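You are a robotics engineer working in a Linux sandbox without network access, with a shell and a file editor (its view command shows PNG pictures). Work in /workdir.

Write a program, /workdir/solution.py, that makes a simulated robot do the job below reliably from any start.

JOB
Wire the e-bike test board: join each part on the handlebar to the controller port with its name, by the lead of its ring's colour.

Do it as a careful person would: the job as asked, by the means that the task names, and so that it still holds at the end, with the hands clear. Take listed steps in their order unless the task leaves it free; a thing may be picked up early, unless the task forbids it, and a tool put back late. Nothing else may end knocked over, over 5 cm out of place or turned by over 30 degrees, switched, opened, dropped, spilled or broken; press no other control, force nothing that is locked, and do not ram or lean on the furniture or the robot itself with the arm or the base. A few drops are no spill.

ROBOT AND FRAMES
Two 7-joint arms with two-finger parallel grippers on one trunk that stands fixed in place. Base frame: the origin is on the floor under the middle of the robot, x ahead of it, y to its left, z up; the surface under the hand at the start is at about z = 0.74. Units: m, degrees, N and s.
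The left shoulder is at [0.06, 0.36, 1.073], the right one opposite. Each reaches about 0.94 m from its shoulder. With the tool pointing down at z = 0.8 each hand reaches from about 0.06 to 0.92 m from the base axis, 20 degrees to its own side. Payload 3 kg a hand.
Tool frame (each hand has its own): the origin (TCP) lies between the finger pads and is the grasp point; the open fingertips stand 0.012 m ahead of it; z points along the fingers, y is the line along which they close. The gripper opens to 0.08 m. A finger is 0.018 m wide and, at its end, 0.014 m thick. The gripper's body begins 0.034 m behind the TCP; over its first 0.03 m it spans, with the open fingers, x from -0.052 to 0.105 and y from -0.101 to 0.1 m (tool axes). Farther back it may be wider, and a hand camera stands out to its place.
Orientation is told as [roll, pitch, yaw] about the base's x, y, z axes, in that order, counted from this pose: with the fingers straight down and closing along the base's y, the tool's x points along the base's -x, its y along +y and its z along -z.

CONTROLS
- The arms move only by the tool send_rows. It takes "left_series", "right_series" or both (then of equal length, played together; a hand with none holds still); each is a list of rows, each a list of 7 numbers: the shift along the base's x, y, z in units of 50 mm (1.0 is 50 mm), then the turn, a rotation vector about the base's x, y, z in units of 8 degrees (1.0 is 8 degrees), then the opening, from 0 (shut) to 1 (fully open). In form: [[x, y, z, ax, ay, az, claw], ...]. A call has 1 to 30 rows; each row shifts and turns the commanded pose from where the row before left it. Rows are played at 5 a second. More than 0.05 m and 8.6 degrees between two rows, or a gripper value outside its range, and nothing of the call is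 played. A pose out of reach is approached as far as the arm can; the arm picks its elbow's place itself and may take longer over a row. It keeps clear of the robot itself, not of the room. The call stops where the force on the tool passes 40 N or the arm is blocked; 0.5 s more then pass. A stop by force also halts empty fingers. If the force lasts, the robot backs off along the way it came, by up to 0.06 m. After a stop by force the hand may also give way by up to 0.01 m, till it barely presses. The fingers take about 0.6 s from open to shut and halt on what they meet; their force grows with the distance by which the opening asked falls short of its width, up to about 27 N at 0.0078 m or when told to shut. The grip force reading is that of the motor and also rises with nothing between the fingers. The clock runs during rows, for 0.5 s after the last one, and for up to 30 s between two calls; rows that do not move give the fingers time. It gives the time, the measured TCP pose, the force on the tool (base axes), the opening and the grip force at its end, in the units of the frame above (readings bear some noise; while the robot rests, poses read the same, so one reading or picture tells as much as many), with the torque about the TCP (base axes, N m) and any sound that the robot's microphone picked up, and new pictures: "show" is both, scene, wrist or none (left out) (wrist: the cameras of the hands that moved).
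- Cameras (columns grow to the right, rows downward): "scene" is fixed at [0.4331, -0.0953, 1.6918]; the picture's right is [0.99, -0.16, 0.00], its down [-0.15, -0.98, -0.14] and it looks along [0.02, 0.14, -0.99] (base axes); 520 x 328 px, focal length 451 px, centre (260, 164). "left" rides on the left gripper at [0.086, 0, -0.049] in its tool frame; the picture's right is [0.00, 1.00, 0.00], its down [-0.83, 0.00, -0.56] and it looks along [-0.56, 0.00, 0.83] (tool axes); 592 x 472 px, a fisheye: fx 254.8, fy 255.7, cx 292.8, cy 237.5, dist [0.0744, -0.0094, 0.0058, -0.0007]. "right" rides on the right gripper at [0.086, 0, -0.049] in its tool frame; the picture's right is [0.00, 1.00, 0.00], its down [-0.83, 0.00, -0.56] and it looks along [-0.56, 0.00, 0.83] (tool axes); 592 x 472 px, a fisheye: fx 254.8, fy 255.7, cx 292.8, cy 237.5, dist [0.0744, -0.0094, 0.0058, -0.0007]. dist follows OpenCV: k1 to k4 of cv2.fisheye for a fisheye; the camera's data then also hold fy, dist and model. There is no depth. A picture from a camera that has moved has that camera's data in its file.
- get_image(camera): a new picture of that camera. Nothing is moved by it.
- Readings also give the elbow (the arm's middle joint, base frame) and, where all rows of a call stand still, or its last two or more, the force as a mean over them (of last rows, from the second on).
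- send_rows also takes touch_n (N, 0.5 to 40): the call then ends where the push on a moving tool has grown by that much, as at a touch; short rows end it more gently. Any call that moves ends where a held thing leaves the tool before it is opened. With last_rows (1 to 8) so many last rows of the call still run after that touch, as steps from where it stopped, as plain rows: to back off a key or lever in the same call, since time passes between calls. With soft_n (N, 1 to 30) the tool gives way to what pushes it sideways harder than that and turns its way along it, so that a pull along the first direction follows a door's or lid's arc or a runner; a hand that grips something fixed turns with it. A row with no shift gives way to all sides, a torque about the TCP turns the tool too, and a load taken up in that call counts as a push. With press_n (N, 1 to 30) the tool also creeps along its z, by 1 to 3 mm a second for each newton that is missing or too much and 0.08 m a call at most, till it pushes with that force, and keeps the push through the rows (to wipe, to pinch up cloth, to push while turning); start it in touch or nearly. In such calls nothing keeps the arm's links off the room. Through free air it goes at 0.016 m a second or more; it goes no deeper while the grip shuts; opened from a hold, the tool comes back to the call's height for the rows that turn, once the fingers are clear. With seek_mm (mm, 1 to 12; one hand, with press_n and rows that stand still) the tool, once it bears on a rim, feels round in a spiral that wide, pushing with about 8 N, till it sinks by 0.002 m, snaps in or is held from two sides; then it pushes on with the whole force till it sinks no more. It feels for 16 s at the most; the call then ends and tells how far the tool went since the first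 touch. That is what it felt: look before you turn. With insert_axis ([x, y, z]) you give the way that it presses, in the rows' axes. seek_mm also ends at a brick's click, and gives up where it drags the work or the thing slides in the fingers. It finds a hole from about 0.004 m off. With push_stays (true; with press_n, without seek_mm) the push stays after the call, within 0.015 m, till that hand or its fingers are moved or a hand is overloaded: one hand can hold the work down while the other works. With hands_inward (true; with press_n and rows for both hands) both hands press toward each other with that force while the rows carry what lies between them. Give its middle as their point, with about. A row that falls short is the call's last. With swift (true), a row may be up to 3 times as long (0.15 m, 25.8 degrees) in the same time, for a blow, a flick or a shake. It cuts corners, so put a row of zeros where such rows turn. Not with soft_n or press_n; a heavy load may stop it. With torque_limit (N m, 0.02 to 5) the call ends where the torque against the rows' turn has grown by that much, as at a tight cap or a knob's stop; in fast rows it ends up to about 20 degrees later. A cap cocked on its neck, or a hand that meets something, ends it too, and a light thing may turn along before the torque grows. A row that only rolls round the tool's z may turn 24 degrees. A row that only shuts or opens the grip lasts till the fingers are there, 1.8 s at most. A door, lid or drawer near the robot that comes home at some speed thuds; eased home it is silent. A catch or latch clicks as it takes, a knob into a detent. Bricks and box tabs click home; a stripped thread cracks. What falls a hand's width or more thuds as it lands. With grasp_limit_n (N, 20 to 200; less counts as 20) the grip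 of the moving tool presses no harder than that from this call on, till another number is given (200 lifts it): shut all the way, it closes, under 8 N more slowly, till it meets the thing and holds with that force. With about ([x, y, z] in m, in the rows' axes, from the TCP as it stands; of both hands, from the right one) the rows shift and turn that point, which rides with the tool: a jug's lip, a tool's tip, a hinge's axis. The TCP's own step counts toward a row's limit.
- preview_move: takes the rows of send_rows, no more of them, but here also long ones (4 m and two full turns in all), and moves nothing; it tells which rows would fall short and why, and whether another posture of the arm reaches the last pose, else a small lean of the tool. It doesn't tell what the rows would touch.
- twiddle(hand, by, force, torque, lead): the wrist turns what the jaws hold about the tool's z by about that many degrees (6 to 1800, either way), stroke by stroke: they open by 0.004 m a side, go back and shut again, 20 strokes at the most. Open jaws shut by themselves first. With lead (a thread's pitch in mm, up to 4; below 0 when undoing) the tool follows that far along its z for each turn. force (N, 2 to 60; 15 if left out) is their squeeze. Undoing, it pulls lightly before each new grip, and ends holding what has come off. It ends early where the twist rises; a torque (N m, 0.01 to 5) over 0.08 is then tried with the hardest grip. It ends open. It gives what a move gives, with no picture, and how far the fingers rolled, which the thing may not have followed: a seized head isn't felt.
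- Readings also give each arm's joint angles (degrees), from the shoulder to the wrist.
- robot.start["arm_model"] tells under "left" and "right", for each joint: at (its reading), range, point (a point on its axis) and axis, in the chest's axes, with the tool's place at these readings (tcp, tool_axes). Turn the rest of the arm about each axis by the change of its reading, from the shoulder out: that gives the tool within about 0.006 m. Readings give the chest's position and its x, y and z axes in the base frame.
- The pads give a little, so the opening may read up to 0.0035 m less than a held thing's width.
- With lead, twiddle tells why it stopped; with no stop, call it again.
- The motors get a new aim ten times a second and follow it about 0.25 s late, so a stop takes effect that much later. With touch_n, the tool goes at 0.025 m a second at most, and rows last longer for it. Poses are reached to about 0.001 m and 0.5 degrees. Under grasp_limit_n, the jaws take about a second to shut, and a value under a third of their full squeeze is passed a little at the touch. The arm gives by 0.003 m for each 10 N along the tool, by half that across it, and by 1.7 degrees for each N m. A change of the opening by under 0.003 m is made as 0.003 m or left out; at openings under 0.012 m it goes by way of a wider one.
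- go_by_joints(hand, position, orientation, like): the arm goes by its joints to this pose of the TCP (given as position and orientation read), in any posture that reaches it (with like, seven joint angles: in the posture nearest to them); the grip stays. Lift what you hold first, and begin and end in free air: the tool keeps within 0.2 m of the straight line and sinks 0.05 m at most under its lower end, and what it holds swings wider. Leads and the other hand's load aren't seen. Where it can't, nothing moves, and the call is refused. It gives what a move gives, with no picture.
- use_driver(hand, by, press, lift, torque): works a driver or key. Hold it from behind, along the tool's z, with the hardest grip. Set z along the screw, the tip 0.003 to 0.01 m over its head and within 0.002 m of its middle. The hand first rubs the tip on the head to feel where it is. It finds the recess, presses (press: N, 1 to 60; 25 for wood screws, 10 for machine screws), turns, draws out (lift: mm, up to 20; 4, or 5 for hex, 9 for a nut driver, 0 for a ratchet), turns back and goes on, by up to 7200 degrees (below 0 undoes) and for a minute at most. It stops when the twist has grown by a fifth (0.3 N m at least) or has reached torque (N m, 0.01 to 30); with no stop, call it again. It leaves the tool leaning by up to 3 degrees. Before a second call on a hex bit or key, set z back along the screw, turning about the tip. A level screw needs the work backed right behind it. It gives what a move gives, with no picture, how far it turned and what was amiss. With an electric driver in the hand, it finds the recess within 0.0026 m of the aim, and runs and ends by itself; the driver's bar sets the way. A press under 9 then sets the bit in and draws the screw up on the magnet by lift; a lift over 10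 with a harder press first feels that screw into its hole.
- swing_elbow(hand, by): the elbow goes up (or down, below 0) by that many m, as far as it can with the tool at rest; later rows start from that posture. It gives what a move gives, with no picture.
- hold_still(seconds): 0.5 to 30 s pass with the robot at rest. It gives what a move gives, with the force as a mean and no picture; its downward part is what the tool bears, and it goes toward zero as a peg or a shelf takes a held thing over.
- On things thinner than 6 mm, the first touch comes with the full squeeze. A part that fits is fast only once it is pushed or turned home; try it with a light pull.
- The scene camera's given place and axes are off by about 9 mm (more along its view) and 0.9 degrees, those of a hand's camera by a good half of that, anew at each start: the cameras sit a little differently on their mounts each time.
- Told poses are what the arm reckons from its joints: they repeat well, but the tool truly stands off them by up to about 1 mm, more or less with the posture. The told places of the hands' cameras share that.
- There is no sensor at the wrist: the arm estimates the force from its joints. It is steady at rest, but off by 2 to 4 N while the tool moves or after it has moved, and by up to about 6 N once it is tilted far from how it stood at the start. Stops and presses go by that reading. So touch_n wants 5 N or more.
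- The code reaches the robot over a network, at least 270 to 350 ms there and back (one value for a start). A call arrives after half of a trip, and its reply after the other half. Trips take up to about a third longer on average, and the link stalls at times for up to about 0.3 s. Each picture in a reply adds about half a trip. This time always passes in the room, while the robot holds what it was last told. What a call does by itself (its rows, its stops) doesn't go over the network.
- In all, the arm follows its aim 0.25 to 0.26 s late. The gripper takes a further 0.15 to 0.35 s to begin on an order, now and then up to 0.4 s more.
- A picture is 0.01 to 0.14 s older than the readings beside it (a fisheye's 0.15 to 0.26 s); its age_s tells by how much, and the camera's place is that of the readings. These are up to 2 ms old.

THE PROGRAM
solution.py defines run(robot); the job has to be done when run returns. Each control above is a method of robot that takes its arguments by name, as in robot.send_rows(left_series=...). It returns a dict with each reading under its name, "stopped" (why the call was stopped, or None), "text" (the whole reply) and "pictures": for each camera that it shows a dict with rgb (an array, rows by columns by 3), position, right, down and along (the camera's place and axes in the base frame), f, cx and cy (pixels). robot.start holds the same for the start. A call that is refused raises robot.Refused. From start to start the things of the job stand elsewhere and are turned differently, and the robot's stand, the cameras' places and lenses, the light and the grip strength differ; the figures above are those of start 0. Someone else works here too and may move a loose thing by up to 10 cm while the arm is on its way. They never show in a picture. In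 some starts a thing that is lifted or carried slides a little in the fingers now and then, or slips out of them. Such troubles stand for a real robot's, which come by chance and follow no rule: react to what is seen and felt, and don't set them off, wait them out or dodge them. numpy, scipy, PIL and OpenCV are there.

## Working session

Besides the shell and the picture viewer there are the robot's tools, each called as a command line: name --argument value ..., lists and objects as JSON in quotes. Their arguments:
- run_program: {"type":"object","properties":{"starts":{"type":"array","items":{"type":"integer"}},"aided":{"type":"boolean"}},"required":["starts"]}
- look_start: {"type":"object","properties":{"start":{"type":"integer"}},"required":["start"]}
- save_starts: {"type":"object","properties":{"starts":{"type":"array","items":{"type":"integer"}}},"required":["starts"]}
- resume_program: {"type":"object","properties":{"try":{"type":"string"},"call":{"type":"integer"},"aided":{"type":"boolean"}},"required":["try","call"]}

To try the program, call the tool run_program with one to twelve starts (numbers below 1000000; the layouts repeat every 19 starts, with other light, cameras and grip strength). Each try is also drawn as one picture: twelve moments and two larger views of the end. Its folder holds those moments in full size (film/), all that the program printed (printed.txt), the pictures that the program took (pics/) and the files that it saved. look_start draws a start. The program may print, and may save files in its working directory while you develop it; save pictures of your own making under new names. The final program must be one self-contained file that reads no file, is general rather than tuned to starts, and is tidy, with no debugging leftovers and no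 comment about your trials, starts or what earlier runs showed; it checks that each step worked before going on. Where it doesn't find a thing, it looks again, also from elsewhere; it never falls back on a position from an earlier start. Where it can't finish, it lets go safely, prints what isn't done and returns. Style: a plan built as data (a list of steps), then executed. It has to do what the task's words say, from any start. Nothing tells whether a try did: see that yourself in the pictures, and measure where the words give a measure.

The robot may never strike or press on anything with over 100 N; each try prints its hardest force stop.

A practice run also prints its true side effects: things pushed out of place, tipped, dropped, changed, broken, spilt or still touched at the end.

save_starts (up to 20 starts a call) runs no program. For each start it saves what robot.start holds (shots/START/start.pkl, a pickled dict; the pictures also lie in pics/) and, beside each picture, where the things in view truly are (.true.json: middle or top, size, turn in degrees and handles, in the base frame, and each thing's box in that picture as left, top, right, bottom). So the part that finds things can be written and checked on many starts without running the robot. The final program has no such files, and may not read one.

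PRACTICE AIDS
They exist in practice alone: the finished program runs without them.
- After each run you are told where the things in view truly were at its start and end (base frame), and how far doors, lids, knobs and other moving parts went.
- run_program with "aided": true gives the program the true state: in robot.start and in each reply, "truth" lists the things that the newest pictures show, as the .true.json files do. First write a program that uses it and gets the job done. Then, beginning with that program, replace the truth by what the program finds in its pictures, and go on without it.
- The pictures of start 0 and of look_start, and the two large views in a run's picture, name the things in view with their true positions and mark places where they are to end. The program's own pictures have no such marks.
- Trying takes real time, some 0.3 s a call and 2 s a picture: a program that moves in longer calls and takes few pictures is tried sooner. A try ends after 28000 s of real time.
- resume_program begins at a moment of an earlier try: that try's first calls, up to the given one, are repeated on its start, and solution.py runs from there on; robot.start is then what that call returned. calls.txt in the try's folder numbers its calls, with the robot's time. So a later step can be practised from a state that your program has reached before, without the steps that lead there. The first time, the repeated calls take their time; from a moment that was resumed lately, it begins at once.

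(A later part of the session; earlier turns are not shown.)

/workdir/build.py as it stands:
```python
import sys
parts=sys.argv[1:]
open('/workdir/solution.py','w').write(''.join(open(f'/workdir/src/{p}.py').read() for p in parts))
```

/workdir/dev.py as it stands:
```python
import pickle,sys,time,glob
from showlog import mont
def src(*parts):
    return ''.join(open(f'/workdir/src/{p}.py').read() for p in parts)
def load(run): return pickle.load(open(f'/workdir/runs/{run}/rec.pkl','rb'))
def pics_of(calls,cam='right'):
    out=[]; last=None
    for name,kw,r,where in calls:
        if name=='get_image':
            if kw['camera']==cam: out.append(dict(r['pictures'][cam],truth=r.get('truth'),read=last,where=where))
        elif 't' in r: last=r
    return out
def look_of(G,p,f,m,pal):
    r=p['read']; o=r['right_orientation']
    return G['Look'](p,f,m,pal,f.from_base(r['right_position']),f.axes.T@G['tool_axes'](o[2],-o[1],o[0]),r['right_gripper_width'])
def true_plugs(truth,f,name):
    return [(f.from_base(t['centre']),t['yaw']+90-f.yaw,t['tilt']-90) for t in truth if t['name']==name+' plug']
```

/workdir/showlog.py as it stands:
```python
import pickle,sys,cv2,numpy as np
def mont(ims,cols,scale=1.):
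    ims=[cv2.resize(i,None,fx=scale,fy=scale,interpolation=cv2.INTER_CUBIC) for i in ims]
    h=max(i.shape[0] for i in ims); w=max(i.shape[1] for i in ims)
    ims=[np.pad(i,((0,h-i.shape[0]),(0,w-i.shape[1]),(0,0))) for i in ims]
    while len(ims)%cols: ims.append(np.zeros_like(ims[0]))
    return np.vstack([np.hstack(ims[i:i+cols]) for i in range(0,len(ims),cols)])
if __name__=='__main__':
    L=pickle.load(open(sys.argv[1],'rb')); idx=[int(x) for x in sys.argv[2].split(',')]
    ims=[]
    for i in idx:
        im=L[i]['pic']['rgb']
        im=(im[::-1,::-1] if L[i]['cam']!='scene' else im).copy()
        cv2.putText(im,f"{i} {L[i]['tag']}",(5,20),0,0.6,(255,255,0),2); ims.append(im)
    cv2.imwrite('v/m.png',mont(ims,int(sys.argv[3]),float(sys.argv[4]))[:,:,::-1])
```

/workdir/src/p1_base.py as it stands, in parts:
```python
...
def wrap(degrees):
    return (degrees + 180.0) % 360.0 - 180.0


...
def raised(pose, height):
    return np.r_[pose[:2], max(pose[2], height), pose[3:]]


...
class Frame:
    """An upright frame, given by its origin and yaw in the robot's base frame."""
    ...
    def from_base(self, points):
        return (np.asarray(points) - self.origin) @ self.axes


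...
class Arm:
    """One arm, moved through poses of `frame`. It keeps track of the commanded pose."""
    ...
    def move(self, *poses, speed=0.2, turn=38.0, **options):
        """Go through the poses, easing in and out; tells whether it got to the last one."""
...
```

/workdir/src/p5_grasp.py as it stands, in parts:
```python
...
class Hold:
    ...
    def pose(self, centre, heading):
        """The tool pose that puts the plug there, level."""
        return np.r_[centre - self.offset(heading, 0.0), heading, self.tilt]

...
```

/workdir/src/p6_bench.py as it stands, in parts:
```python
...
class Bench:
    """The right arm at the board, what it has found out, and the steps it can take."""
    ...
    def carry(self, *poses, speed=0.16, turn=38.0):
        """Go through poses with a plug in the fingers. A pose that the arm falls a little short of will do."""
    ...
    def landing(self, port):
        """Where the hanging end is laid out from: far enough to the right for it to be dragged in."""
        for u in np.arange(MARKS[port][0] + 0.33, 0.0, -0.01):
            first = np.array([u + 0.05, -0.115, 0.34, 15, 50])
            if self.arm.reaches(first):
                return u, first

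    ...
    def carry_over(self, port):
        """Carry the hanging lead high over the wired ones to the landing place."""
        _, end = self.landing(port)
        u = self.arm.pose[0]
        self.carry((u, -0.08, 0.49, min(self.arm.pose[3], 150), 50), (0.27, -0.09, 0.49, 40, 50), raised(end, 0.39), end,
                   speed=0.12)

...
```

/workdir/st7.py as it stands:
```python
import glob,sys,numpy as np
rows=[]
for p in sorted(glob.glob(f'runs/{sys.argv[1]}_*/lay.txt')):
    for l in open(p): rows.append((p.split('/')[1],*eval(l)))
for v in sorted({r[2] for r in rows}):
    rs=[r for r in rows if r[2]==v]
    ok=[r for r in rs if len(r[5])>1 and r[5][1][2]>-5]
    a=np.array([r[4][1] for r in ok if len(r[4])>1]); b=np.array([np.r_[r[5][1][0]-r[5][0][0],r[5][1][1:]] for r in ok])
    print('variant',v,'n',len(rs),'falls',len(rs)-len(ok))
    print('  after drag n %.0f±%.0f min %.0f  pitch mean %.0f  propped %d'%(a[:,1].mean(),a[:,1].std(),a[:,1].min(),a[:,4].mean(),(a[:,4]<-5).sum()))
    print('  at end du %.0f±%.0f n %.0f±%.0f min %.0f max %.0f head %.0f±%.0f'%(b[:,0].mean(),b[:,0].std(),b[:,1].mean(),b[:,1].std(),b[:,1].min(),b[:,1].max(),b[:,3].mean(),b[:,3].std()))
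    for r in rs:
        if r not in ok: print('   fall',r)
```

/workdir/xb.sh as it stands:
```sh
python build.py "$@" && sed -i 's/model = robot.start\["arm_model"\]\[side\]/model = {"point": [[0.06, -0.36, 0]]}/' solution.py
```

run_program --starts '[1,3,4,5,7,98,106,111]' --aided true

```text
start 1: the program ran to its end; ended at 472 s after 161 calls; force stops 0; side effects: eb green lead b is still touched; picture: runs/043_start1/film.png
truly, at the start (base frame, m): orange lead middle [0.447, -0.027, 0.743]; orange plug middle [0.321, 0.098, 0.746], turned 45.0 degrees; orange plug middle [0.573, -0.153, 0.746], turned -135.0 degrees; yellow lead middle [0.494, 0.065, 0.743]; yellow plug middle [0.368, 0.19, 0.746], turned 45.0 degrees; yellow plug middle [0.62, -0.06, 0.746], turned -135.0 degrees; green lead middle [0.477, -0.109, 0.743]; green plug middle [0.345, 0.01, 0.746], turned 48.0 degrees; green plug middle [0.608, -0.229, 0.746], turned -132.0 degrees; blue lead middle [0.44, 0.023, 0.743]; blue plug middle [0.314, 0.148, 0.746], turned 45.0 degrees; blue plug middle [0.566, -0.103, 0.746], turned -135.0 degrees; red lead middle [0.507, 0.0, 0.743]; red plug middle [0.38, 0.125, 0.746], turned 45.0 degrees; red plug middle [0.633, -0.124, 0.746], turned -135.0 degrees
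truly, at the end (base frame, m): orange lead middle [0.447, -0.025, 0.743]; orange plug middle [0.32, 0.099, 0.747], turned 45.0 degrees; orange plug middle [0.571, -0.152, 0.747], turned -138.0 degrees; yellow lead middle [0.494, 0.065, 0.743]; yellow plug middle [0.368, 0.19, 0.746], turned 45.0 degrees; yellow plug middle [0.62, -0.06, 0.746], turned -135.0 degrees; green lead middle [0.646, -0.188, 0.922]; green plug middle [0.604, -0.135, 0.76], turned 57.0 degrees; green plug middle [0.709, -0.232, 1.075], turned -119.0 degrees; blue lead middle [0.439, 0.018, 0.743]; blue plug middle [0.315, 0.146, 0.747], turned 44.0 degrees; blue plug middle [0.564, -0.108, 0.747], turned -134.0 degrees; red lead middle [0.507, 0.0, 0.743]; red plug middle [0.382, 0.127, 0.746], turned 44.0 degrees; red plug middle [0.633, -0.124, 0.747], turned -135.0 degrees; thirteen-tooth cog middle [1.011, -0.24, 0.761], turned -45.0 degrees

start 3: the program ran to its end; ended at 451 s after 159 calls; force stops 0; side effects: eb green lead b is still touched; picture: runs/043_start3/film.png
truly, at the start (base frame, m): orange lead middle [0.577, -0.081, 0.743]; orange plug middle [0.448, 0.042, 0.746], turned 46.0 degrees; orange plug middle [0.705, -0.204, 0.746], turned -134.0 degrees; yellow lead middle [0.633, 0.019, 0.743]; yellow plug middle [0.511, 0.149, 0.746], turned 43.0 degrees; yellow plug middle [0.755, -0.11, 0.746], turned -137.0 degrees; green lead middle [0.509, -0.049, 0.743]; green plug middle [0.381, 0.074, 0.746], turned 46.0 degrees; green plug middle [0.637, -0.172, 0.746], turned -134.0 degrees; blue lead middle [0.53, -0.009, 0.743]; blue plug middle [0.406, 0.119, 0.746], turned 44.0 degrees; blue plug middle [0.654, -0.137, 0.746], turned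 -136.0 degrees; red lead middle [0.68, -0.077, 0.743]; red plug middle [0.586, 0.074, 0.747], turned 34.0 degrees; red plug middle [0.776, -0.228, 0.746], turned -146.0 degrees
truly, at the end (base frame, m): orange lead middle [0.573, -0.085, 0.743]; orange plug middle [0.445, 0.038, 0.747], turned 47.0 degrees; orange plug middle [0.703, -0.207, 0.747], turned -130.0 degrees; yellow lead middle [0.633, 0.019, 0.743]; yellow plug middle [0.511, 0.149, 0.747], turned 43.0 degrees; yellow plug middle [0.755, -0.11, 0.747], turned -137.0 degrees; green lead middle [0.796, -0.287, 0.925]; green plug middle [0.8, -0.299, 0.759], turned 74.0 degrees; green plug middle [0.87, -0.328, 1.072], turned -120.0 degrees; blue lead middle [0.528, -0.01, 0.743]; blue plug middle [0.406, 0.119, 0.747], turned 42.0 degrees; blue plug middle [0.655, -0.135, 0.746], turned -134.0 degrees; red lead middle [0.681, -0.077, 0.743]; red plug middle [0.586, 0.074, 0.747], turned 34.0 degrees; red plug middle [0.776, -0.227, 0.747], turned -146.0 degrees; thirteen-tooth cog middle [1.117, -0.276, 0.761], turned -45.0 degrees

start 4: the program crashed; ended at 428 s after 150 calls; force stops 0; side effects: none; picture: runs/043_start4/film.png
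truly, at the start (base frame, m): orange lead middle [0.553, -0.062, 0.743]; orange plug middle [0.428, 0.063, 0.746], turned 45.0 degrees; orange plug middle [0.679, -0.188, 0.746], turned -135.0 degrees; yellow lead middle [0.574, 0.039, 0.744]; yellow plug middle [0.459, 0.162, 0.746], turned 58.0 degrees; yellow plug middle [0.591, -0.121, 0.747], turned 165.0 degrees; green lead middle [0.495, -0.077, 0.743]; green plug middle [0.369, 0.049, 0.746], turned 45.0 degrees; green plug middle [0.621, -0.202, 0.746], turned -135.0 degrees; blue lead middle [0.546, -0.013, 0.743]; blue plug middle [0.42, 0.113, 0.746], turned 45.0 degrees; blue plug middle [0.672, -0.138, 0.746], turned -135.0 degrees; red lead middle [0.654, -0.021, 0.743]; red plug middle [0.541, 0.116, 0.747], turned 36.0 degrees; red plug middle [0.782, -0.144, 0.746], turned -130.0 degrees
truly, at the end (base frame, m): orange lead middle [0.556, -0.063, 0.743]; orange plug middle [0.429, 0.062, 0.747], turned 45.0 degrees; orange plug middle [0.679, -0.19, 0.747], turned -138.0 degrees; yellow lead middle [0.573, 0.036, 0.744]; yellow plug middle [0.46, 0.164, 0.747], turned 58.0 degrees; yellow plug middle [0.607, -0.128, 0.747], turned -179.0 degrees; green lead middle [0.627, -0.115, 0.746]; green plug middle [0.5, 0.009, 0.747], turned 47.0 degrees; green plug middle [0.754, -0.239, 0.747], turned -135.0 degrees; blue lead middle [0.547, -0.014, 0.743]; blue plug middle [0.421, 0.112, 0.747], turned 45.0 degrees; blue plug middle [0.678, -0.134, 0.747], turned -130.0 degrees; red lead middle [0.653, -0.022, 0.743]; red plug middle [0.542, 0.115, 0.747], turned 32.0 degrees; red plug middle [0.781, -0.144, 0.747], turned -130.0 degrees; thirteen-tooth cog middle [1.117, -0.276, 0.761], turned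 -45.0 degrees
Traceback (most recent call last):
  File "solution.py", line 1428, in run
    b.carry((max(0.24, u - 0.06), -0.125, 0.14, 0, 30), end)
    ~~~~~~~^^^^^^^^^^^^^^^^^^^^^^^^^^^^^^^^^^^^^^^^^^^^^^^^^
  File "solution.py", line 916, in carry
    raise Trouble("the plug slipped out of the fingers")
<run_path>.Trouble: the plug slipped out of the fingers

start 5: the program ran to its end; ended at 477 s after 163 calls; force stops 0; side effects: eb green lead b is still touched; picture: runs/043_start5/film.png
truly, at the start (base frame, m): orange lead middle [0.521, -0.075, 0.744]; orange plug middle [0.375, 0.024, 0.746], turned 48.0 degrees; orange plug middle [0.674, -0.165, 0.746], turned -122.0 degrees; yellow lead middle [0.546, 0.006, 0.744]; yellow plug middle [0.397, 0.102, 0.746], turned 68.0 degrees; yellow plug middle [0.679, -0.112, 0.746], turned -133.0 degrees; green lead middle [0.397, -0.021, 0.743]; green plug middle [0.273, 0.106, 0.746], turned 44.0 degrees; green plug middle [0.521, -0.148, 0.746], turned -136.0 degrees; blue lead middle [0.466, -0.012, 0.743]; blue plug middle [0.334, 0.107, 0.747], turned 51.0 degrees; blue plug middle [0.587, -0.142, 0.747], turned -138.0 degrees; red lead middle [0.489, 0.05, 0.743]; red plug middle [0.382, 0.192, 0.746], turned 39.0 degrees; red plug middle [0.597, -0.091, 0.746], turned -143.0 degrees
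truly, at the end (base frame, m): orange lead middle [0.53, -0.072, 0.744]; orange plug middle [0.381, 0.025, 0.747], turned 61.0 degrees; orange plug middle [0.673, -0.178, 0.746], turned -127.0 degrees; yellow lead middle [0.546, 0.005, 0.744]; yellow plug middle [0.397, 0.1, 0.746], turned 69.0 degrees; yellow plug middle [0.679, -0.113, 0.747], turned -133.0 degrees; green lead middle [0.705, -0.244, 0.922]; green plug middle [0.689, -0.18, 0.76], turned 50.0 degrees; green plug middle [0.762, -0.291, 1.073], turned -121.0 degrees; blue lead middle [0.464, -0.018, 0.743]; blue plug middle [0.329, 0.096, 0.747], turned 52.0 degrees; blue plug middle [0.586, -0.146, 0.747], turned -141.0 degrees; red lead middle [0.489, 0.05, 0.743]; red plug middle [0.382, 0.192, 0.747], turned 38.0 degrees; red plug middle [0.601, -0.088, 0.746], turned -138.0 degrees; thirteen-tooth cog middle [1.011, -0.24, 0.761], turned -45.0 degrees

start 7: the program ran to its end; ended at 449 s after 161 calls; force stops 0; side effects: eb green lead b is still touched; picture: runs/043_start7/film.png
truly, at the start (base frame, m): orange lead middle [0.732, -0.111, 0.743]; orange plug middle [0.578, -0.022, 0.746], turned 57.0 degrees; orange plug middle [0.887, -0.197, 0.746], turned -120.0 degrees; yellow lead middle [0.66, 0.032, 0.743]; yellow plug middle [0.538, 0.161, 0.746], turned 44.0 degrees; yellow plug middle [0.784, -0.095, 0.746], turned -135.0 degrees; green lead middle [0.633, -0.108, 0.743]; green plug middle [0.5, 0.011, 0.746], turned 48.0 degrees; green plug middle [0.764, -0.227, 0.746], turned -132.0 degrees; blue lead middle [0.595, -0.017, 0.745]; blue plug middle [0.464, 0.103, 0.746], turned 48.0 degrees; blue plug middle [0.719, -0.144, 0.747], turned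 -137.0 degrees; red lead middle [0.718, -0.006, 0.743]; red plug middle [0.592, 0.119, 0.746], turned 46.0 degrees; red plug middle [0.843, -0.134, 0.746], turned -135.0 degrees
truly, at the end (base frame, m): orange lead middle [0.727, -0.12, 0.743]; orange plug middle [0.581, -0.019, 0.747], turned 56.0 degrees; orange plug middle [0.874, -0.221, 0.747], turned -122.0 degrees; yellow lead middle [0.66, 0.032, 0.743]; yellow plug middle [0.538, 0.161, 0.746], turned 44.0 degrees; yellow plug middle [0.784, -0.095, 0.746], turned -135.0 degrees; green lead middle [0.877, -0.269, 0.924]; green plug middle [0.846, -0.204, 0.762], turned 45.0 degrees; green plug middle [0.938, -0.329, 1.073], turned -121.0 degrees; blue lead middle [0.592, -0.019, 0.744]; blue plug middle [0.465, 0.104, 0.747], turned 46.0 degrees; blue plug middle [0.718, -0.145, 0.747], turned -133.0 degrees; red lead middle [0.718, -0.006, 0.743]; red plug middle [0.592, 0.119, 0.746], turned 46.0 degrees; red plug middle [0.843, -0.134, 0.746], turned -135.0 degrees; thirteen-tooth cog middle [1.188, -0.276, 0.761], turned -45.0 degrees

start 98: the program ran to its end; ended at 465 s after 161 calls; force stops 0; side effects: eb green lead b is still touched; picture: runs/043_start98/film.png
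truly, at the start (base frame, m): orange lead middle [0.577, -0.081, 0.743]; orange plug middle [0.448, 0.042, 0.746], turned 46.0 degrees; orange plug middle [0.705, -0.204, 0.746], turned -134.0 degrees; yellow lead middle [0.633, 0.019, 0.743]; yellow plug middle [0.511, 0.149, 0.746], turned 43.0 degrees; yellow plug middle [0.755, -0.11, 0.746], turned -137.0 degrees; green lead middle [0.509, -0.049, 0.743]; green plug middle [0.381, 0.074, 0.746], turned 46.0 degrees; green plug middle [0.637, -0.172, 0.746], turned -134.0 degrees; blue lead middle [0.53, -0.009, 0.743]; blue plug middle [0.406, 0.119, 0.746], turned 44.0 degrees; blue plug middle [0.654, -0.137, 0.746], turned -136.0 degrees; red lead middle [0.68, -0.077, 0.743]; red plug middle [0.586, 0.074, 0.747], turned 34.0 degrees; red plug middle [0.776, -0.228, 0.746], turned -146.0 degrees
truly, at the end (base frame, m): orange lead middle [0.574, -0.085, 0.743]; orange plug middle [0.442, 0.035, 0.747], turned 48.0 degrees; orange plug middle [0.704, -0.205, 0.747], turned -133.0 degrees; yellow lead middle [0.633, 0.019, 0.743]; yellow plug middle [0.511, 0.149, 0.747], turned 43.0 degrees; yellow plug middle [0.755, -0.11, 0.747], turned -137.0 degrees; green lead middle [0.833, -0.324, 0.915]; green plug middle [0.854, -0.343, 0.756], turned 57.0 degrees; green plug middle [0.894, -0.355, 1.072], turned -123.0 degrees; blue lead middle [0.533, -0.011, 0.743]; blue plug middle [0.405, 0.113, 0.747], turned 46.0 degrees; blue plug middle [0.664, -0.131, 0.746], turned -132.0 degrees; red lead middle [0.681, -0.077, 0.743]; red plug middle [0.586, 0.074, 0.747], turned 34.0 degrees; red plug middle [0.775, -0.228, 0.746], turned -148.0 degrees; thirteen-tooth cog middle [1.117, -0.276, 0.761], turned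 -45.0 degrees

start 106: the program ran to its end; ended at 483 s after 159 calls; force stops 0; side effects: eb green lead b is still touched; picture: runs/043_start106/film.png
truly, at the start (base frame, m): orange lead middle [0.551, -0.101, 0.743]; orange plug middle [0.412, 0.01, 0.746], turned 51.0 degrees; orange plug middle [0.69, -0.212, 0.746], turned -129.0 degrees; yellow lead middle [0.541, 0.04, 0.743]; yellow plug middle [0.417, 0.168, 0.746], turned 44.0 degrees; yellow plug middle [0.664, -0.087, 0.746], turned -136.0 degrees; green lead middle [0.449, -0.073, 0.743]; green plug middle [0.33, 0.059, 0.746], turned 42.0 degrees; green plug middle [0.567, -0.206, 0.746], turned -138.0 degrees; blue lead middle [0.489, -0.032, 0.744]; blue plug middle [0.364, 0.093, 0.746], turned 45.0 degrees; blue plug middle [0.615, -0.158, 0.747], turned -135.0 degrees; red lead middle [0.596, -0.073, 0.743]; red plug middle [0.454, 0.035, 0.746], turned 53.0 degrees; red plug middle [0.738, -0.18, 0.746], turned -127.0 degrees
truly, at the end (base frame, m): orange lead middle [0.551, -0.102, 0.743]; orange plug middle [0.413, 0.01, 0.747], turned 51.0 degrees; orange plug middle [0.687, -0.216, 0.747], turned -130.0 degrees; yellow lead middle [0.541, 0.04, 0.743]; yellow plug middle [0.417, 0.168, 0.746], turned 44.0 degrees; yellow plug middle [0.664, -0.087, 0.746], turned -136.0 degrees; green lead middle [0.675, -0.22, 0.922]; green plug middle [0.637, -0.16, 0.76], turned 51.0 degrees; green plug middle [0.739, -0.272, 1.072], turned -121.0 degrees; blue lead middle [0.489, -0.034, 0.744]; blue plug middle [0.363, 0.092, 0.747], turned 45.0 degrees; blue plug middle [0.616, -0.159, 0.747], turned -136.0 degrees; red lead middle [0.596, -0.073, 0.743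]; red plug middle [0.455, 0.035, 0.746], turned 52.0 degrees; red plug middle [0.738, -0.18, 0.747], turned -127.0 degrees; thirteen-tooth cog middle [1.047, -0.276, 0.761], turned -45.0 degrees

start 111: the program ran to its end; ended at 491 s after 161 calls; force stops 0; side effects: eb green lead b is still touched; picture: runs/043_start111/film.png
truly, at the start (base frame, m): orange lead middle [0.447, -0.027, 0.743]; orange plug middle [0.321, 0.098, 0.746], turned 45.0 degrees; orange plug middle [0.573, -0.153, 0.746], turned -135.0 degrees; yellow lead middle [0.489, 0.081, 0.743]; yellow plug middle [0.361, 0.204, 0.746], turned 46.0 degrees; yellow plug middle [0.616, -0.042, 0.746], turned -134.0 degrees; green lead middle [0.379, -0.031, 0.743]; green plug middle [0.253, 0.094, 0.746], turned 45.0 degrees; green plug middle [0.505, -0.157, 0.746], turned -135.0 degrees; blue lead middle [0.44, 0.023, 0.743]; blue plug middle [0.314, 0.148, 0.746], turned 45.0 degrees; blue plug middle [0.566, -0.103, 0.746], turned -135.0 degrees; red lead middle [0.546, -0.014, 0.743]; red plug middle [0.407, 0.097, 0.746], turned 51.0 degrees; red plug middle [0.685, -0.125, 0.746], turned -129.0 degrees
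truly, at the end (base frame, m): orange lead middle [0.447, -0.029, 0.743]; orange plug middle [0.323, 0.099, 0.747], turned 45.0 degrees; orange plug middle [0.573, -0.155, 0.747], turned -134.0 degrees; yellow lead middle [0.489, 0.081, 0.743]; yellow plug middle [0.361, 0.204, 0.746], turned 46.0 degrees; yellow plug middle [0.616, -0.042, 0.746], turned -134.0 degrees; green lead middle [0.81, -0.34, 0.906]; green plug middle [0.791, -0.332, 0.755], turned 57.0 degrees; green plug middle [0.793, -0.32, 1.075], turned -125.0 degrees; blue lead middle [0.437, 0.02, 0.743]; blue plug middle [0.316, 0.151, 0.747], turned 42.0 degrees; blue plug middle [0.562, -0.106, 0.747], turned -133.0 degrees; red lead middle [0.546, -0.014, 0.743]; red plug middle [0.407, 0.097, 0.747], turned 51.0 degrees; red plug middle [0.685, -0.125, 0.747], turned -129.0 degrees; thirteen-tooth cog middle [1.011, -0.24, 0.761], turned -45.0 degrees
```

```bash
cd /workdir; python st7.py 043; for f in runs/043_*/lay.txt; do echo -n "$(dirname $f | cut -c10-) "; python -c "
import numpy as np
print([(r[1],r[2],r[3][1][1] if len(r[3])>1 else None,r[3][0][2],r[3][0][4]) for r in map(eval,open('$f'))])"; done
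```

```text
variant 0 n 39 falls 0
  after drag n -122±7 min -136  pitch mean -0  propped 0
  at end du 262±5 n -122±7 min -136 max -106 head 8±4
variant 1 n 40 falls 2
  after drag n -124±8 min -154  pitch mean -0  propped 0
  at end du 261±4 n -124±8 min -154 max -101 head 9±4
   fall ('043_start4', 0, 1, 4, [[81, -37, 57, 90, 2], [59, -252, -149, -112, -81]], [[81, -37, 57, 90, 2], [59, -252, -149, -112, -81]])
   fall ('043_start5', 0, 1, 4, [[79, -39, 58, 90, 0], [51, -255, -148, -110, -78]], [[79, -39, 58, 90, 0], [51, -255, -148, -110, -78]])
start1 [(1, 4, -133, 58, 0), (0, 0, -134, 57, 0), (1, 2, -124, 57, 1), (0, 1, -110, 57, 1), (1, 4, -118, 57, 0), (0, 2, -119, 57, 1), (1, 4, -120, 57, 1), (0, 3, -120, 57, 1), (1, 4, -116, 57, 1), (0, 2, -115, 57, 2)]
start106 [(1, 4, -154, 57, 0), (0, 2, -127, 57, 0), (1, 3, -126, 57, 0), (0, 4, -119, 57, 0), (1, 2, -127, 56, 0), (0, 3, -127, 56, 0), (1, 1, -132, 56, 0), (0, 3, -126, 55, 0), (1, 1, -134, 55, 0), (0, 1, -133, 55, 0)]
start111 [(1, 4, -122, 56, 0), (0, 3, -125, 57, 3), (1, 0, -101, 57, 7), (0, 2, -117, 57, 10), (1, 4, -122, 57, 19), (0, 4, -124, 57, 22), (1, 1, -107, 56, 37), (0, 3, -112, 56, 37), (1, 3, -112, 55, 41), (0, 0, -136, 54, 40)]
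start3 [(1, 4, -124, 59, 0), (0, 0, -116, 58, 0), (1, 3, -126, 58, 0), (0, 1, -123, 58, 0), (1, 3, -126, 56, 1), (0, 2, -129, 56, 2), (1, 2, -130, 56, 2), (0, 0, -114, 56, 2), (1, 1, -123, 55, 3), (0, 0, -115, 55, 3)]
start4 [(1, 4, -252, 57, 2), (0, 3, -124, 58, 6), (1, 0, -134, 57, 9), (0, 1, -124, 57, 12), (1, 4, -121, 58, 12), (0, 0, -128, 57, 19), (1, 0, -128, 57, 19), (0, 4, -125, 57, 19), (1, 4, -124, 55, 28)]
start5 [(1, 4, -255, 58, 0), (0, 3, -128, 57, 0), (1, 3, -127, 57, 0), (0, 3, -118, 56, 0), (1, 2, -119, 57, 0), (0, 2, -123, 57, 0), (1, 3, -124, 57, 0), (0, 3, -116, 56, -1), (1, 0, -119, 56, 0), (0, 4, -127, 56, -1)]
start7 [(1, 4, -122, 58, 0), (0, 4, -130, 58, 0), (1, 2, -119, 58, 0), (0, 4, -129, 58, -1), (1, 4, -119, 57, -1), (0, 1, -124, 57, -1), (1, 2, -122, 58, -1), (0, 2, -127, 57, 0), (1, 3, -125, 56, 0), (0, 1, -109, 56, 0)]
start98 [(1, 4, -125, 55, 3), (0, 3, -125, 54, 4), (1, 1, -118, 53, 4), (0, 1, -118, 53, 4), (1, 1, -116, 53, 5), (0, 0, -110, 54, 9), (1, 4, -131, 54, 9), (0, 0, -106, 53, 9), (1, 2, -125, 54, 12), (0, 1, -126, 54, 12)]
```

```bash
cd /workdir && sed -n 18,34p runs/043_start5/calls.txt | tr '\n' ';'; python - <<'E'
from dev import *
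st,calls,notes=load('039_start106')
print([t for t in calls[31][2]['truth'] if 'green' in t['name']])
E
cat > src/x_lay7.py <<'E'

def note(*a): pass
def run(robot):
    b = Bench(robot); arm = b.arm; f = arm.frame = Frame((0.5363,0.0917,0.74), -45.0); arm.opening = 0.0
    left = Arm(robot, 'left'); left.frame = f
    print(left.move((-0.22, -0.2, 0.3, 0, 20), (-0.2, -0.2, 0.22, 0, 45)), (arm.pose*[1e3,1e3,1e3,1,1]).round())
    def show(tag):
        r = robot.get_image(camera='left'); truth = r['truth']
        ps = [(f.from_base(t['centre']), wrap(t['yaw'] + 135), t['tilt'] - 90) for t in truth if t['name'] == 'green plug']
        ps.sort(key=lambda p: np.linalg.norm(p[0] - arm.pose[:3]))
        robot.get_image(camera='scene')
        print(tag, (arm.pose*[1e3,1e3,1e3,1,1]).round(), ' '.join('%d,%d,%d h%d p%d' % (*(p[0] * 1e3), p[1], p[2]) for p in ps[1:]))
    port = 4; u, end = b.landing(port); column = 0.08
    for k in range(2):
        show('end')
        b.carry(raised(end, 0.372), speed=0.03); show('up')
        b.carry((u + 0.035, -0.085, 0.366, 50, 50), (u, -0.07, 0.358, 90, 50), speed=0.04); show('turned')
        for p in [(u - 0.11, -0.06, 0.34, 120, 45), (u - 0.22, -0.065, 0.27, 140, 30), (u - 0.31, -0.065, 0.18, 140, 20), (min(u - 0.33, column - 0.048), -0.065, 0.15, 140, 20)]:
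            b.carry(p, speed=0.11); show('drag')
        b.carry((column - 0.01, -0.065, 0.13, 135, 20), speed=0.05)
        b.carry((0.08, -0.055, 0.13, 90, 20), (0.08, -0.044, 0.066, 90, 20), speed=0.1, turn=25); show('down')
        b.carry((0.08, -0.064, 0.16, 90, 20)); b.carry_over(port)
E
sh xb.sh p1_base p2_board p3_read p4_leads p5_grasp p6_bench x_lay7; grep -n "" runs/043_start5/calls.txt | sed -n 1,3p
```

```text
18 29.5 s send_rows;19 29.8 s get_image;20 43.7 s send_rows;21 44.0 s get_image;22 48.0 s send_rows;23 49.8 s send_rows;24 54.2 s send_rows;25 57.8 s send_rows;26 60.2 s send_rows;27 63.4 s send_rows;28 68.8 s send_rows;29 70.6 s send_rows;30 72.9 s send_rows;31 76.5 s send_rows;32 78.1 s send_rows;33 79.3 s send_rows;34 79.6 s get_image;[{'name': 'green lead', 'centre': [0.502, -0.143, 0.733], 'corners': [[0.46, -0.201, 0.611], [0.46, -0.201, 0.611], [0.587, -0.045, 0.798], [0.587, -0.045, 0.798]], 'top_z': 0.798}, {'name': 'green plug', 'centre': [0.46, -0.204, 0.59], 'size': [0.013, 0.013, 0.048], 'yaw': 129.0, 'tilt': 8, 'foot_top_z': [0.565, 0.615]}, {'name': 'green plug', 'centre': [0.602, -0.03, 0.798], 'size': [0.013, 0.013, 0.048], 'yaw': -45.0, 'tilt': 90, 'foot_top_z': [0.791, 0.805]}]
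1:1 3.3 s send_rows
2:2 3.6 s get_image
3:3 7.2 s send_rows
```

resume_program --try "043_start5" --call 24 --aided true

```text
start 5: the program ran to its end; ended at 137 s after 56 calls; force stops 0; side effects: eb green lead b is still touched; picture: runs/044_start5/film.png
truly, at the start (base frame, m): orange lead middle [0.521, -0.075, 0.744]; orange plug middle [0.375, 0.024, 0.746], turned 48.0 degrees; orange plug middle [0.674, -0.165, 0.746], turned -122.0 degrees; yellow lead middle [0.546, 0.006, 0.744]; yellow plug middle [0.397, 0.102, 0.746], turned 68.0 degrees; yellow plug middle [0.679, -0.112, 0.746], turned -133.0 degrees; green lead middle [0.397, -0.021, 0.743]; green plug middle [0.273, 0.106, 0.746], turned 44.0 degrees; green plug middle [0.521, -0.148, 0.746], turned -136.0 degrees; blue lead middle [0.466, -0.012, 0.743]; blue plug middle [0.334, 0.107, 0.747], turned 51.0 degrees; blue plug middle [0.587, -0.142, 0.747], turned -138.0 degrees; red lead middle [0.489, 0.05, 0.743]; red plug middle [0.382, 0.192, 0.746], turned 39.0 degrees; red plug middle [0.597, -0.091, 0.746], turned -143.0 degrees
truly, at the end (base frame, m): orange lead middle [0.521, -0.075, 0.744]; orange plug middle [0.375, 0.024, 0.747], turned 48.0 degrees; yellow lead middle [0.546, 0.006, 0.744]; yellow plug middle [0.397, 0.102, 0.746], turned 68.0 degrees; yellow plug middle [0.679, -0.112, 0.746], turned -133.0 degrees; green lead middle [0.748, -0.293, 0.921]; green plug middle [0.794, -0.314, 0.758], turned 60.0 degrees; green plug middle [0.788, -0.319, 1.075], turned -120.0 degrees; blue lead middle [0.466, -0.012, 0.743]; blue plug middle [0.334, 0.107, 0.747], turned 51.0 degrees; blue plug middle [0.587, -0.142, 0.747], turned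 -138.0 degrees; red lead middle [0.489, 0.05, 0.743]; red plug middle [0.382, 0.192, 0.746], turned 39.0 degrees; red plug middle [0.597, -0.091, 0.746], turned -143.0 degrees; thirteen-tooth cog middle [1.011, -0.24, 0.761], turned -45.0 degrees; nineteen-tooth cog middle [1.089, -0.318, 0.761], turned -53.0 degrees
False [ 462. -114.  340.   15.   50.]
end [ 462. -114.  340.   15.   50.] 394,-135,21 h-168 p-62
up [ 460. -116.  372.   15.   50.] 408,-131,33 h-166 p-88
turned [410. -71. 358.  90.  50.] 408,-125,23 h-111 p-81
drag [300. -61. 340. 120.  45.] 398,-123,21 h-63 p-60
drag [190. -66. 270. 140.  30.] 383,-122,11 h-22 p-24
drag [100. -66. 180. 140.  20.] 388,-118,11 h-3 p-23
drag [ 32. -66. 149. 140.  20.] 322,-122,7 h2 p0
down [ 79. -45.  66.  90.  20.] 338,-123,7 h14 p0
end [ 460. -116.  339.   15.   50.] 404,-135,21 h-171 p-58
up [ 460. -116.  371.   15.   50.] 413,-131,31 h-166 p-87
turned [409. -71. 357.  90.  50.] 411,-125,23 h-101 p-79
drag [300. -61. 340. 120.  45.] 400,-122,21 h-79 p-58
drag [189. -66. 269. 140.  30.] 384,-122,11 h-22 p-24
drag [100. -66. 180. 140.  20.] 389,-118,11 h-4 p-23
drag [ 32. -66. 149. 140.  20.] 324,-122,7 h2 p0
down [ 80. -45.  65.  90.  20.] 338,-123,7 h13 p0
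```

```bash
cd /workdir && ls runs/044_start5/pics | tr '\n' ' '; ls runs/040_start106/pics | tr '\n' ' '; cat showlog.py | head -30
```

```text
035_left.json 035_left.png 036_scene.json 036_scene.png 038_left.json 038_left.png 039_scene.json 039_scene.png 041_left.json 041_left.png 042_scene.json 042_scene.png 044_left.json 044_left.png 045_scene.json 045_scene.png 047_left.json 047_left.png 048_scene.json 048_scene.png 050_left.json 050_left.png 051_scene.json 051_scene.png 053_left.json 053_left.png 054_scene.json 054_scene.png 058_left.json 058_left.png 059_scene.json 059_scene.png 064_left.json 064_left.png 065_scene.json 065_scene.png 067_left.json 067_left.png 068_scene.json 068_scene.png 070_left.json 070_left.png 071_scene.json 071_scene.png 073_left.json 073_left.png 074_scene.json 074_scene.png 076_left.json 076_left.png 077_scene.json 077_scene.png 079_left.json 079_left.png 080_scene.json 080_scene.png 082_left.json 082_left.png 083_scene.json 083_scene.png 086_left.json 086_left.png 088_scene.json 088_scene.png 037_scene.json 037_scene.png 039_scene.json 039_scene.png 041_scene.json 041_scene.png 043_scene.json 043_scene.png 045_scene.json 045_scene.png 047_scene.json 047_scene.png 049_scene.json 049_scene.png 051_scene.json 051_scene.png 053_scene.json 053_scene.png import pickle,sys,cv2,numpy as np
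def mont(ims,cols,scale=1.):
    ims=[cv2.resize(i,None,fx=scale,fy=scale,interpolation=cv2.INTER_CUBIC) for i in ims]
    h=max(i.shape[0] for i in ims); w=max(i.shape[1] for i in ims)
    ims=[np.pad(i,((0,h-i.shape[0]),(0,w-i.shape[1]),(0,0))) for i in ims]
    while len(ims)%cols: ims.append(np.zeros_like(ims[0]))
    return np.vstack([np.hstack(ims[i:i+cols]) for i in range(0,len(ims),cols)])
if __name__=='__main__':
    L=pickle.load(open(sys.argv[1],'rb')); idx=[int(x) for x in sys.argv[2].split(',')]
    ims=[]
    for i in idx:
        im=L[i]['pic']['rgb']
        im=(im[::-1,::-1] if L[i]['cam']!='scene' else im).copy()
        cv2.putText(im,f"{i} {L[i]['tag']}",(5,20),0,0.6,(255,255,0),2); ims.append(im)
    cv2.imwrite('v/m.png',mont(ims,int(sys.argv[3]),float(sys.argv[4]))[:,:,::-1])
```

```bash
cd /workdir && python - <<'E'
import cv2
from showlog import mont
ims=[cv2.imread(p)[100:328,230:480] for p in ['runs/040_start106/pics/037_scene.png','runs/040_start106/pics/041_scene.png','runs/040_start106/pics/045_scene.png','runs/044_start5/pics/051_scene.png','runs/044_start5/pics/054_scene.png','runs/044_start5/pics/059_scene.png']]
cv2.imwrite('v/m.png',mont(ims,3,2))
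E
```

```text
(no output)
```

View /workdir/v/m.png

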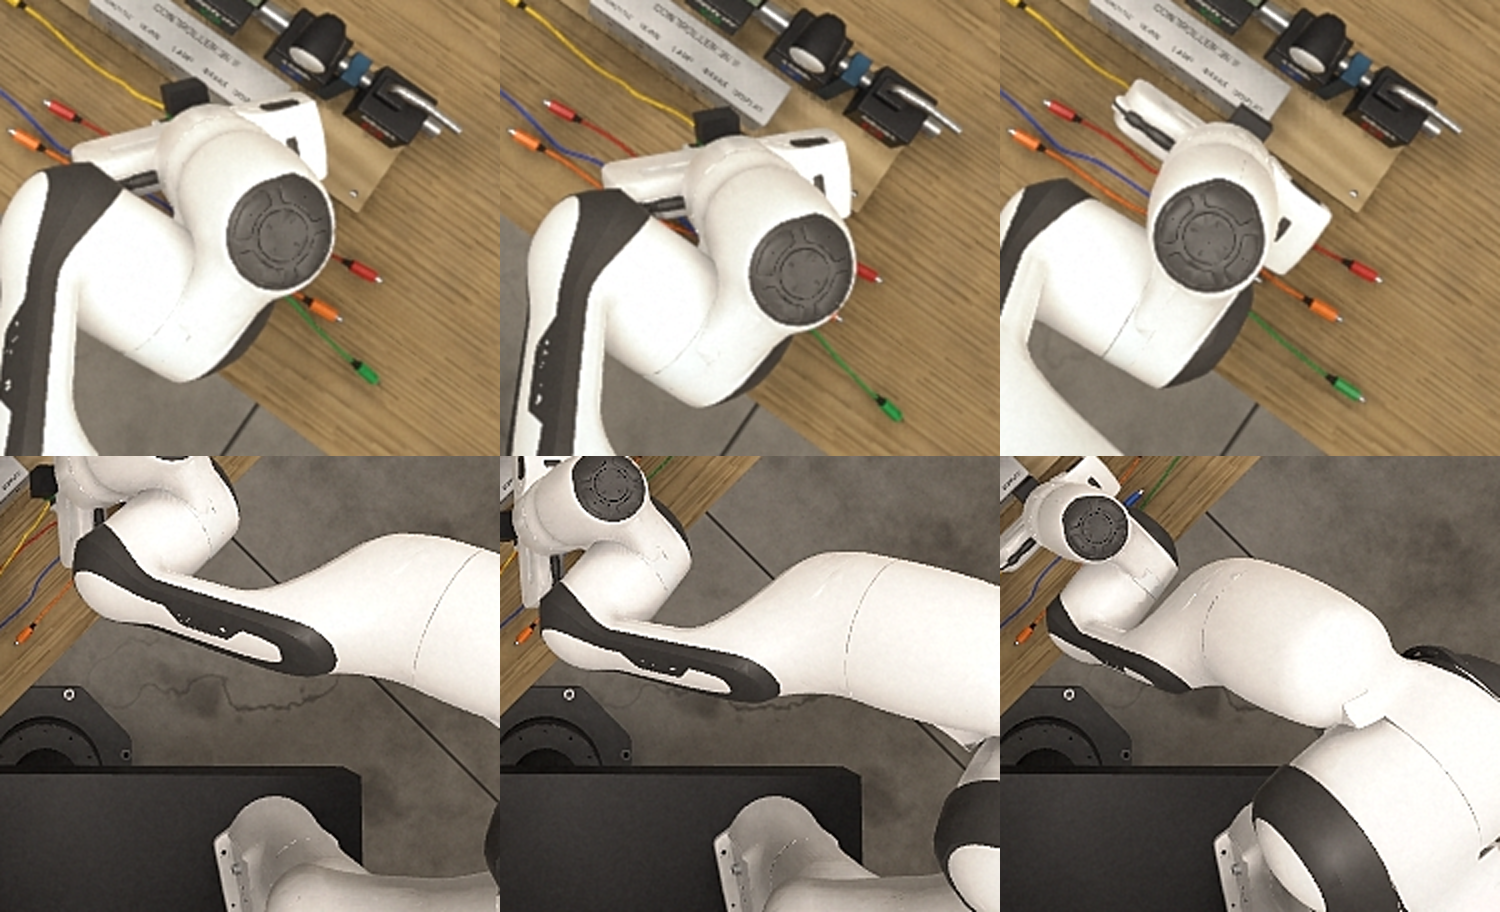

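```bash
cd /workdir && cat > src/x_lay8.py <<'E'

def note(*a): pass
def run(robot):
    b = Bench(robot); arm = b.arm; f = arm.frame = Frame((0.57349,0.05433,0.73968), -44.94); arm.opening = 0.0
    left = Arm(robot, 'left'); left.frame = f
    print(left.move((-0.3, -0.2, 0.3, 20, 20), (-0.17, -0.29, 0.12, 25, 55)), left.reply['stopped'], (left.pose*[1e3,1e3,1e3,1,1]).round())
    def show(tag):
        r = robot.get_image(camera='left'); truth = r['truth']
        ps = [(f.from_base(t['centre']), wrap(t['yaw'] + 135), t['tilt'] - 90) for t in truth if t['name'] == 'green plug']
        ps.sort(key=lambda p: np.linalg.norm(p[0] - arm.pose[:3]))
        c = [f.from_base(t['centre']) for t in truth if t['name'] == 'green lead']
        print(tag, (arm.pose*[1e3,1e3,1e3,1,1]).round(), ' '.join('%d,%d,%d h%d p%d' % (*(p[0] * 1e3), p[1], p[2]) for p in ps[1:]), (np.array(c)*1e3).round())
    show('start')
    b.carry((0.032, -0.065, 0.13, 140, 20), speed=0.05); show('z130')
    b.carry((0.032, -0.065, 0.11, 140, 20), speed=0.05); show('z110')
    b.carry((0.032, -0.065, 0.15, 140, 20), speed=0.05); show('z150')
    b.carry((0.07, -0.065, 0.13, 135, 20), speed=0.05); show('slack')
    b.carry((0.08, -0.055, 0.13, 90, 20), (0.08, -0.044, 0.066, 90, 20), speed=0.1, turn=25); show('down')
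E
sh xb.sh p1_base p2_board p3_read p4_leads p5_grasp p6_bench x_lay8
```

```text
(no output)
```

resume_program --try "039_start106" --call 27 --aided true

```text
start 106: the program ran to its end; ended at 88 s after 13 calls; force stops 0; side effects: eb green lead b is still touched; picture: runs/045_start106/film.png
truly, at the start (base frame, m): orange lead middle [0.551, -0.101, 0.743]; orange plug middle [0.412, 0.01, 0.746], turned 51.0 degrees; orange plug middle [0.69, -0.212, 0.746], turned -129.0 degrees; yellow lead middle [0.541, 0.04, 0.743]; yellow plug middle [0.417, 0.168, 0.746], turned 44.0 degrees; yellow plug middle [0.664, -0.087, 0.746], turned -136.0 degrees; green lead middle [0.449, -0.073, 0.743]; green plug middle [0.33, 0.059, 0.746], turned 42.0 degrees; green plug middle [0.567, -0.206, 0.746], turned -138.0 degrees; blue lead middle [0.489, -0.032, 0.744]; blue plug middle [0.364, 0.093, 0.746], turned 45.0 degrees; blue plug middle [0.615, -0.158, 0.747], turned -135.0 degrees; red lead middle [0.596, -0.073, 0.743]; red plug middle [0.454, 0.035, 0.746], turned 53.0 degrees; red plug middle [0.738, -0.18, 0.746], turned -127.0 degrees
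truly, at the end (base frame, m): orange lead middle [0.551, -0.101, 0.743]; orange plug middle [0.412, 0.01, 0.746], turned 51.0 degrees; orange plug middle [0.69, -0.212, 0.746], turned -129.0 degrees; yellow lead middle [0.541, 0.04, 0.743]; yellow plug middle [0.417, 0.168, 0.746], turned 44.0 degrees; yellow plug middle [0.664, -0.087, 0.746], turned -136.0 degrees; green lead middle [0.599, -0.163, 0.758]; green plug middle [0.716, -0.282, 0.747], turned -127.0 degrees; green plug middle [0.602, -0.03, 0.797], turned -45.0 degrees; blue lead middle [0.489, -0.032, 0.744]; blue plug middle [0.364, 0.093, 0.746], turned 45.0 degrees; blue plug middle [0.615, -0.158, 0.747], turned -135.0 degrees; red lead middle [0.596, -0.073, 0.743]; red plug middle [0.454, 0.035, 0.746], turned 53.0 degrees; red plug middle [0.738, -0.18, 0.746], turned -127.0 degrees
False None [-463.  -13.  333.   33.    9.]
start [ 33. -65. 150. 140.  20.] 322,-135,7 h-2 p0 [[ 163. -122.   64.]]
z130 [ 31. -65. 130. 140.  20.] 322,-134,7 h1 p0 [[ 160. -126.   49.]]
z110 [ 32. -65. 110. 140.  20.] 327,-134,7 h8 p0 [[ 162. -132.   39.]]
z150 [ 31. -65. 149. 140.  20.] 326,-133,7 h5 p0 [[ 167. -122.   66.]]
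slack [ 69. -65. 130. 135.  20.] 347,-135,7 h19 p0 [[ 190. -140.   51.]]
down [ 80. -44.  66.  90.  20.] 338,-137,7 h8 p0 [[ 172. -136.   18.]]
```

```bash
cd /workdir && python build.py p1_base p2_board p3_read p4_leads p5_grasp p6_bench dev_rec && python -c "import ast;ast.parse(open('solution.py').read())"
```

```text
(no output)
```

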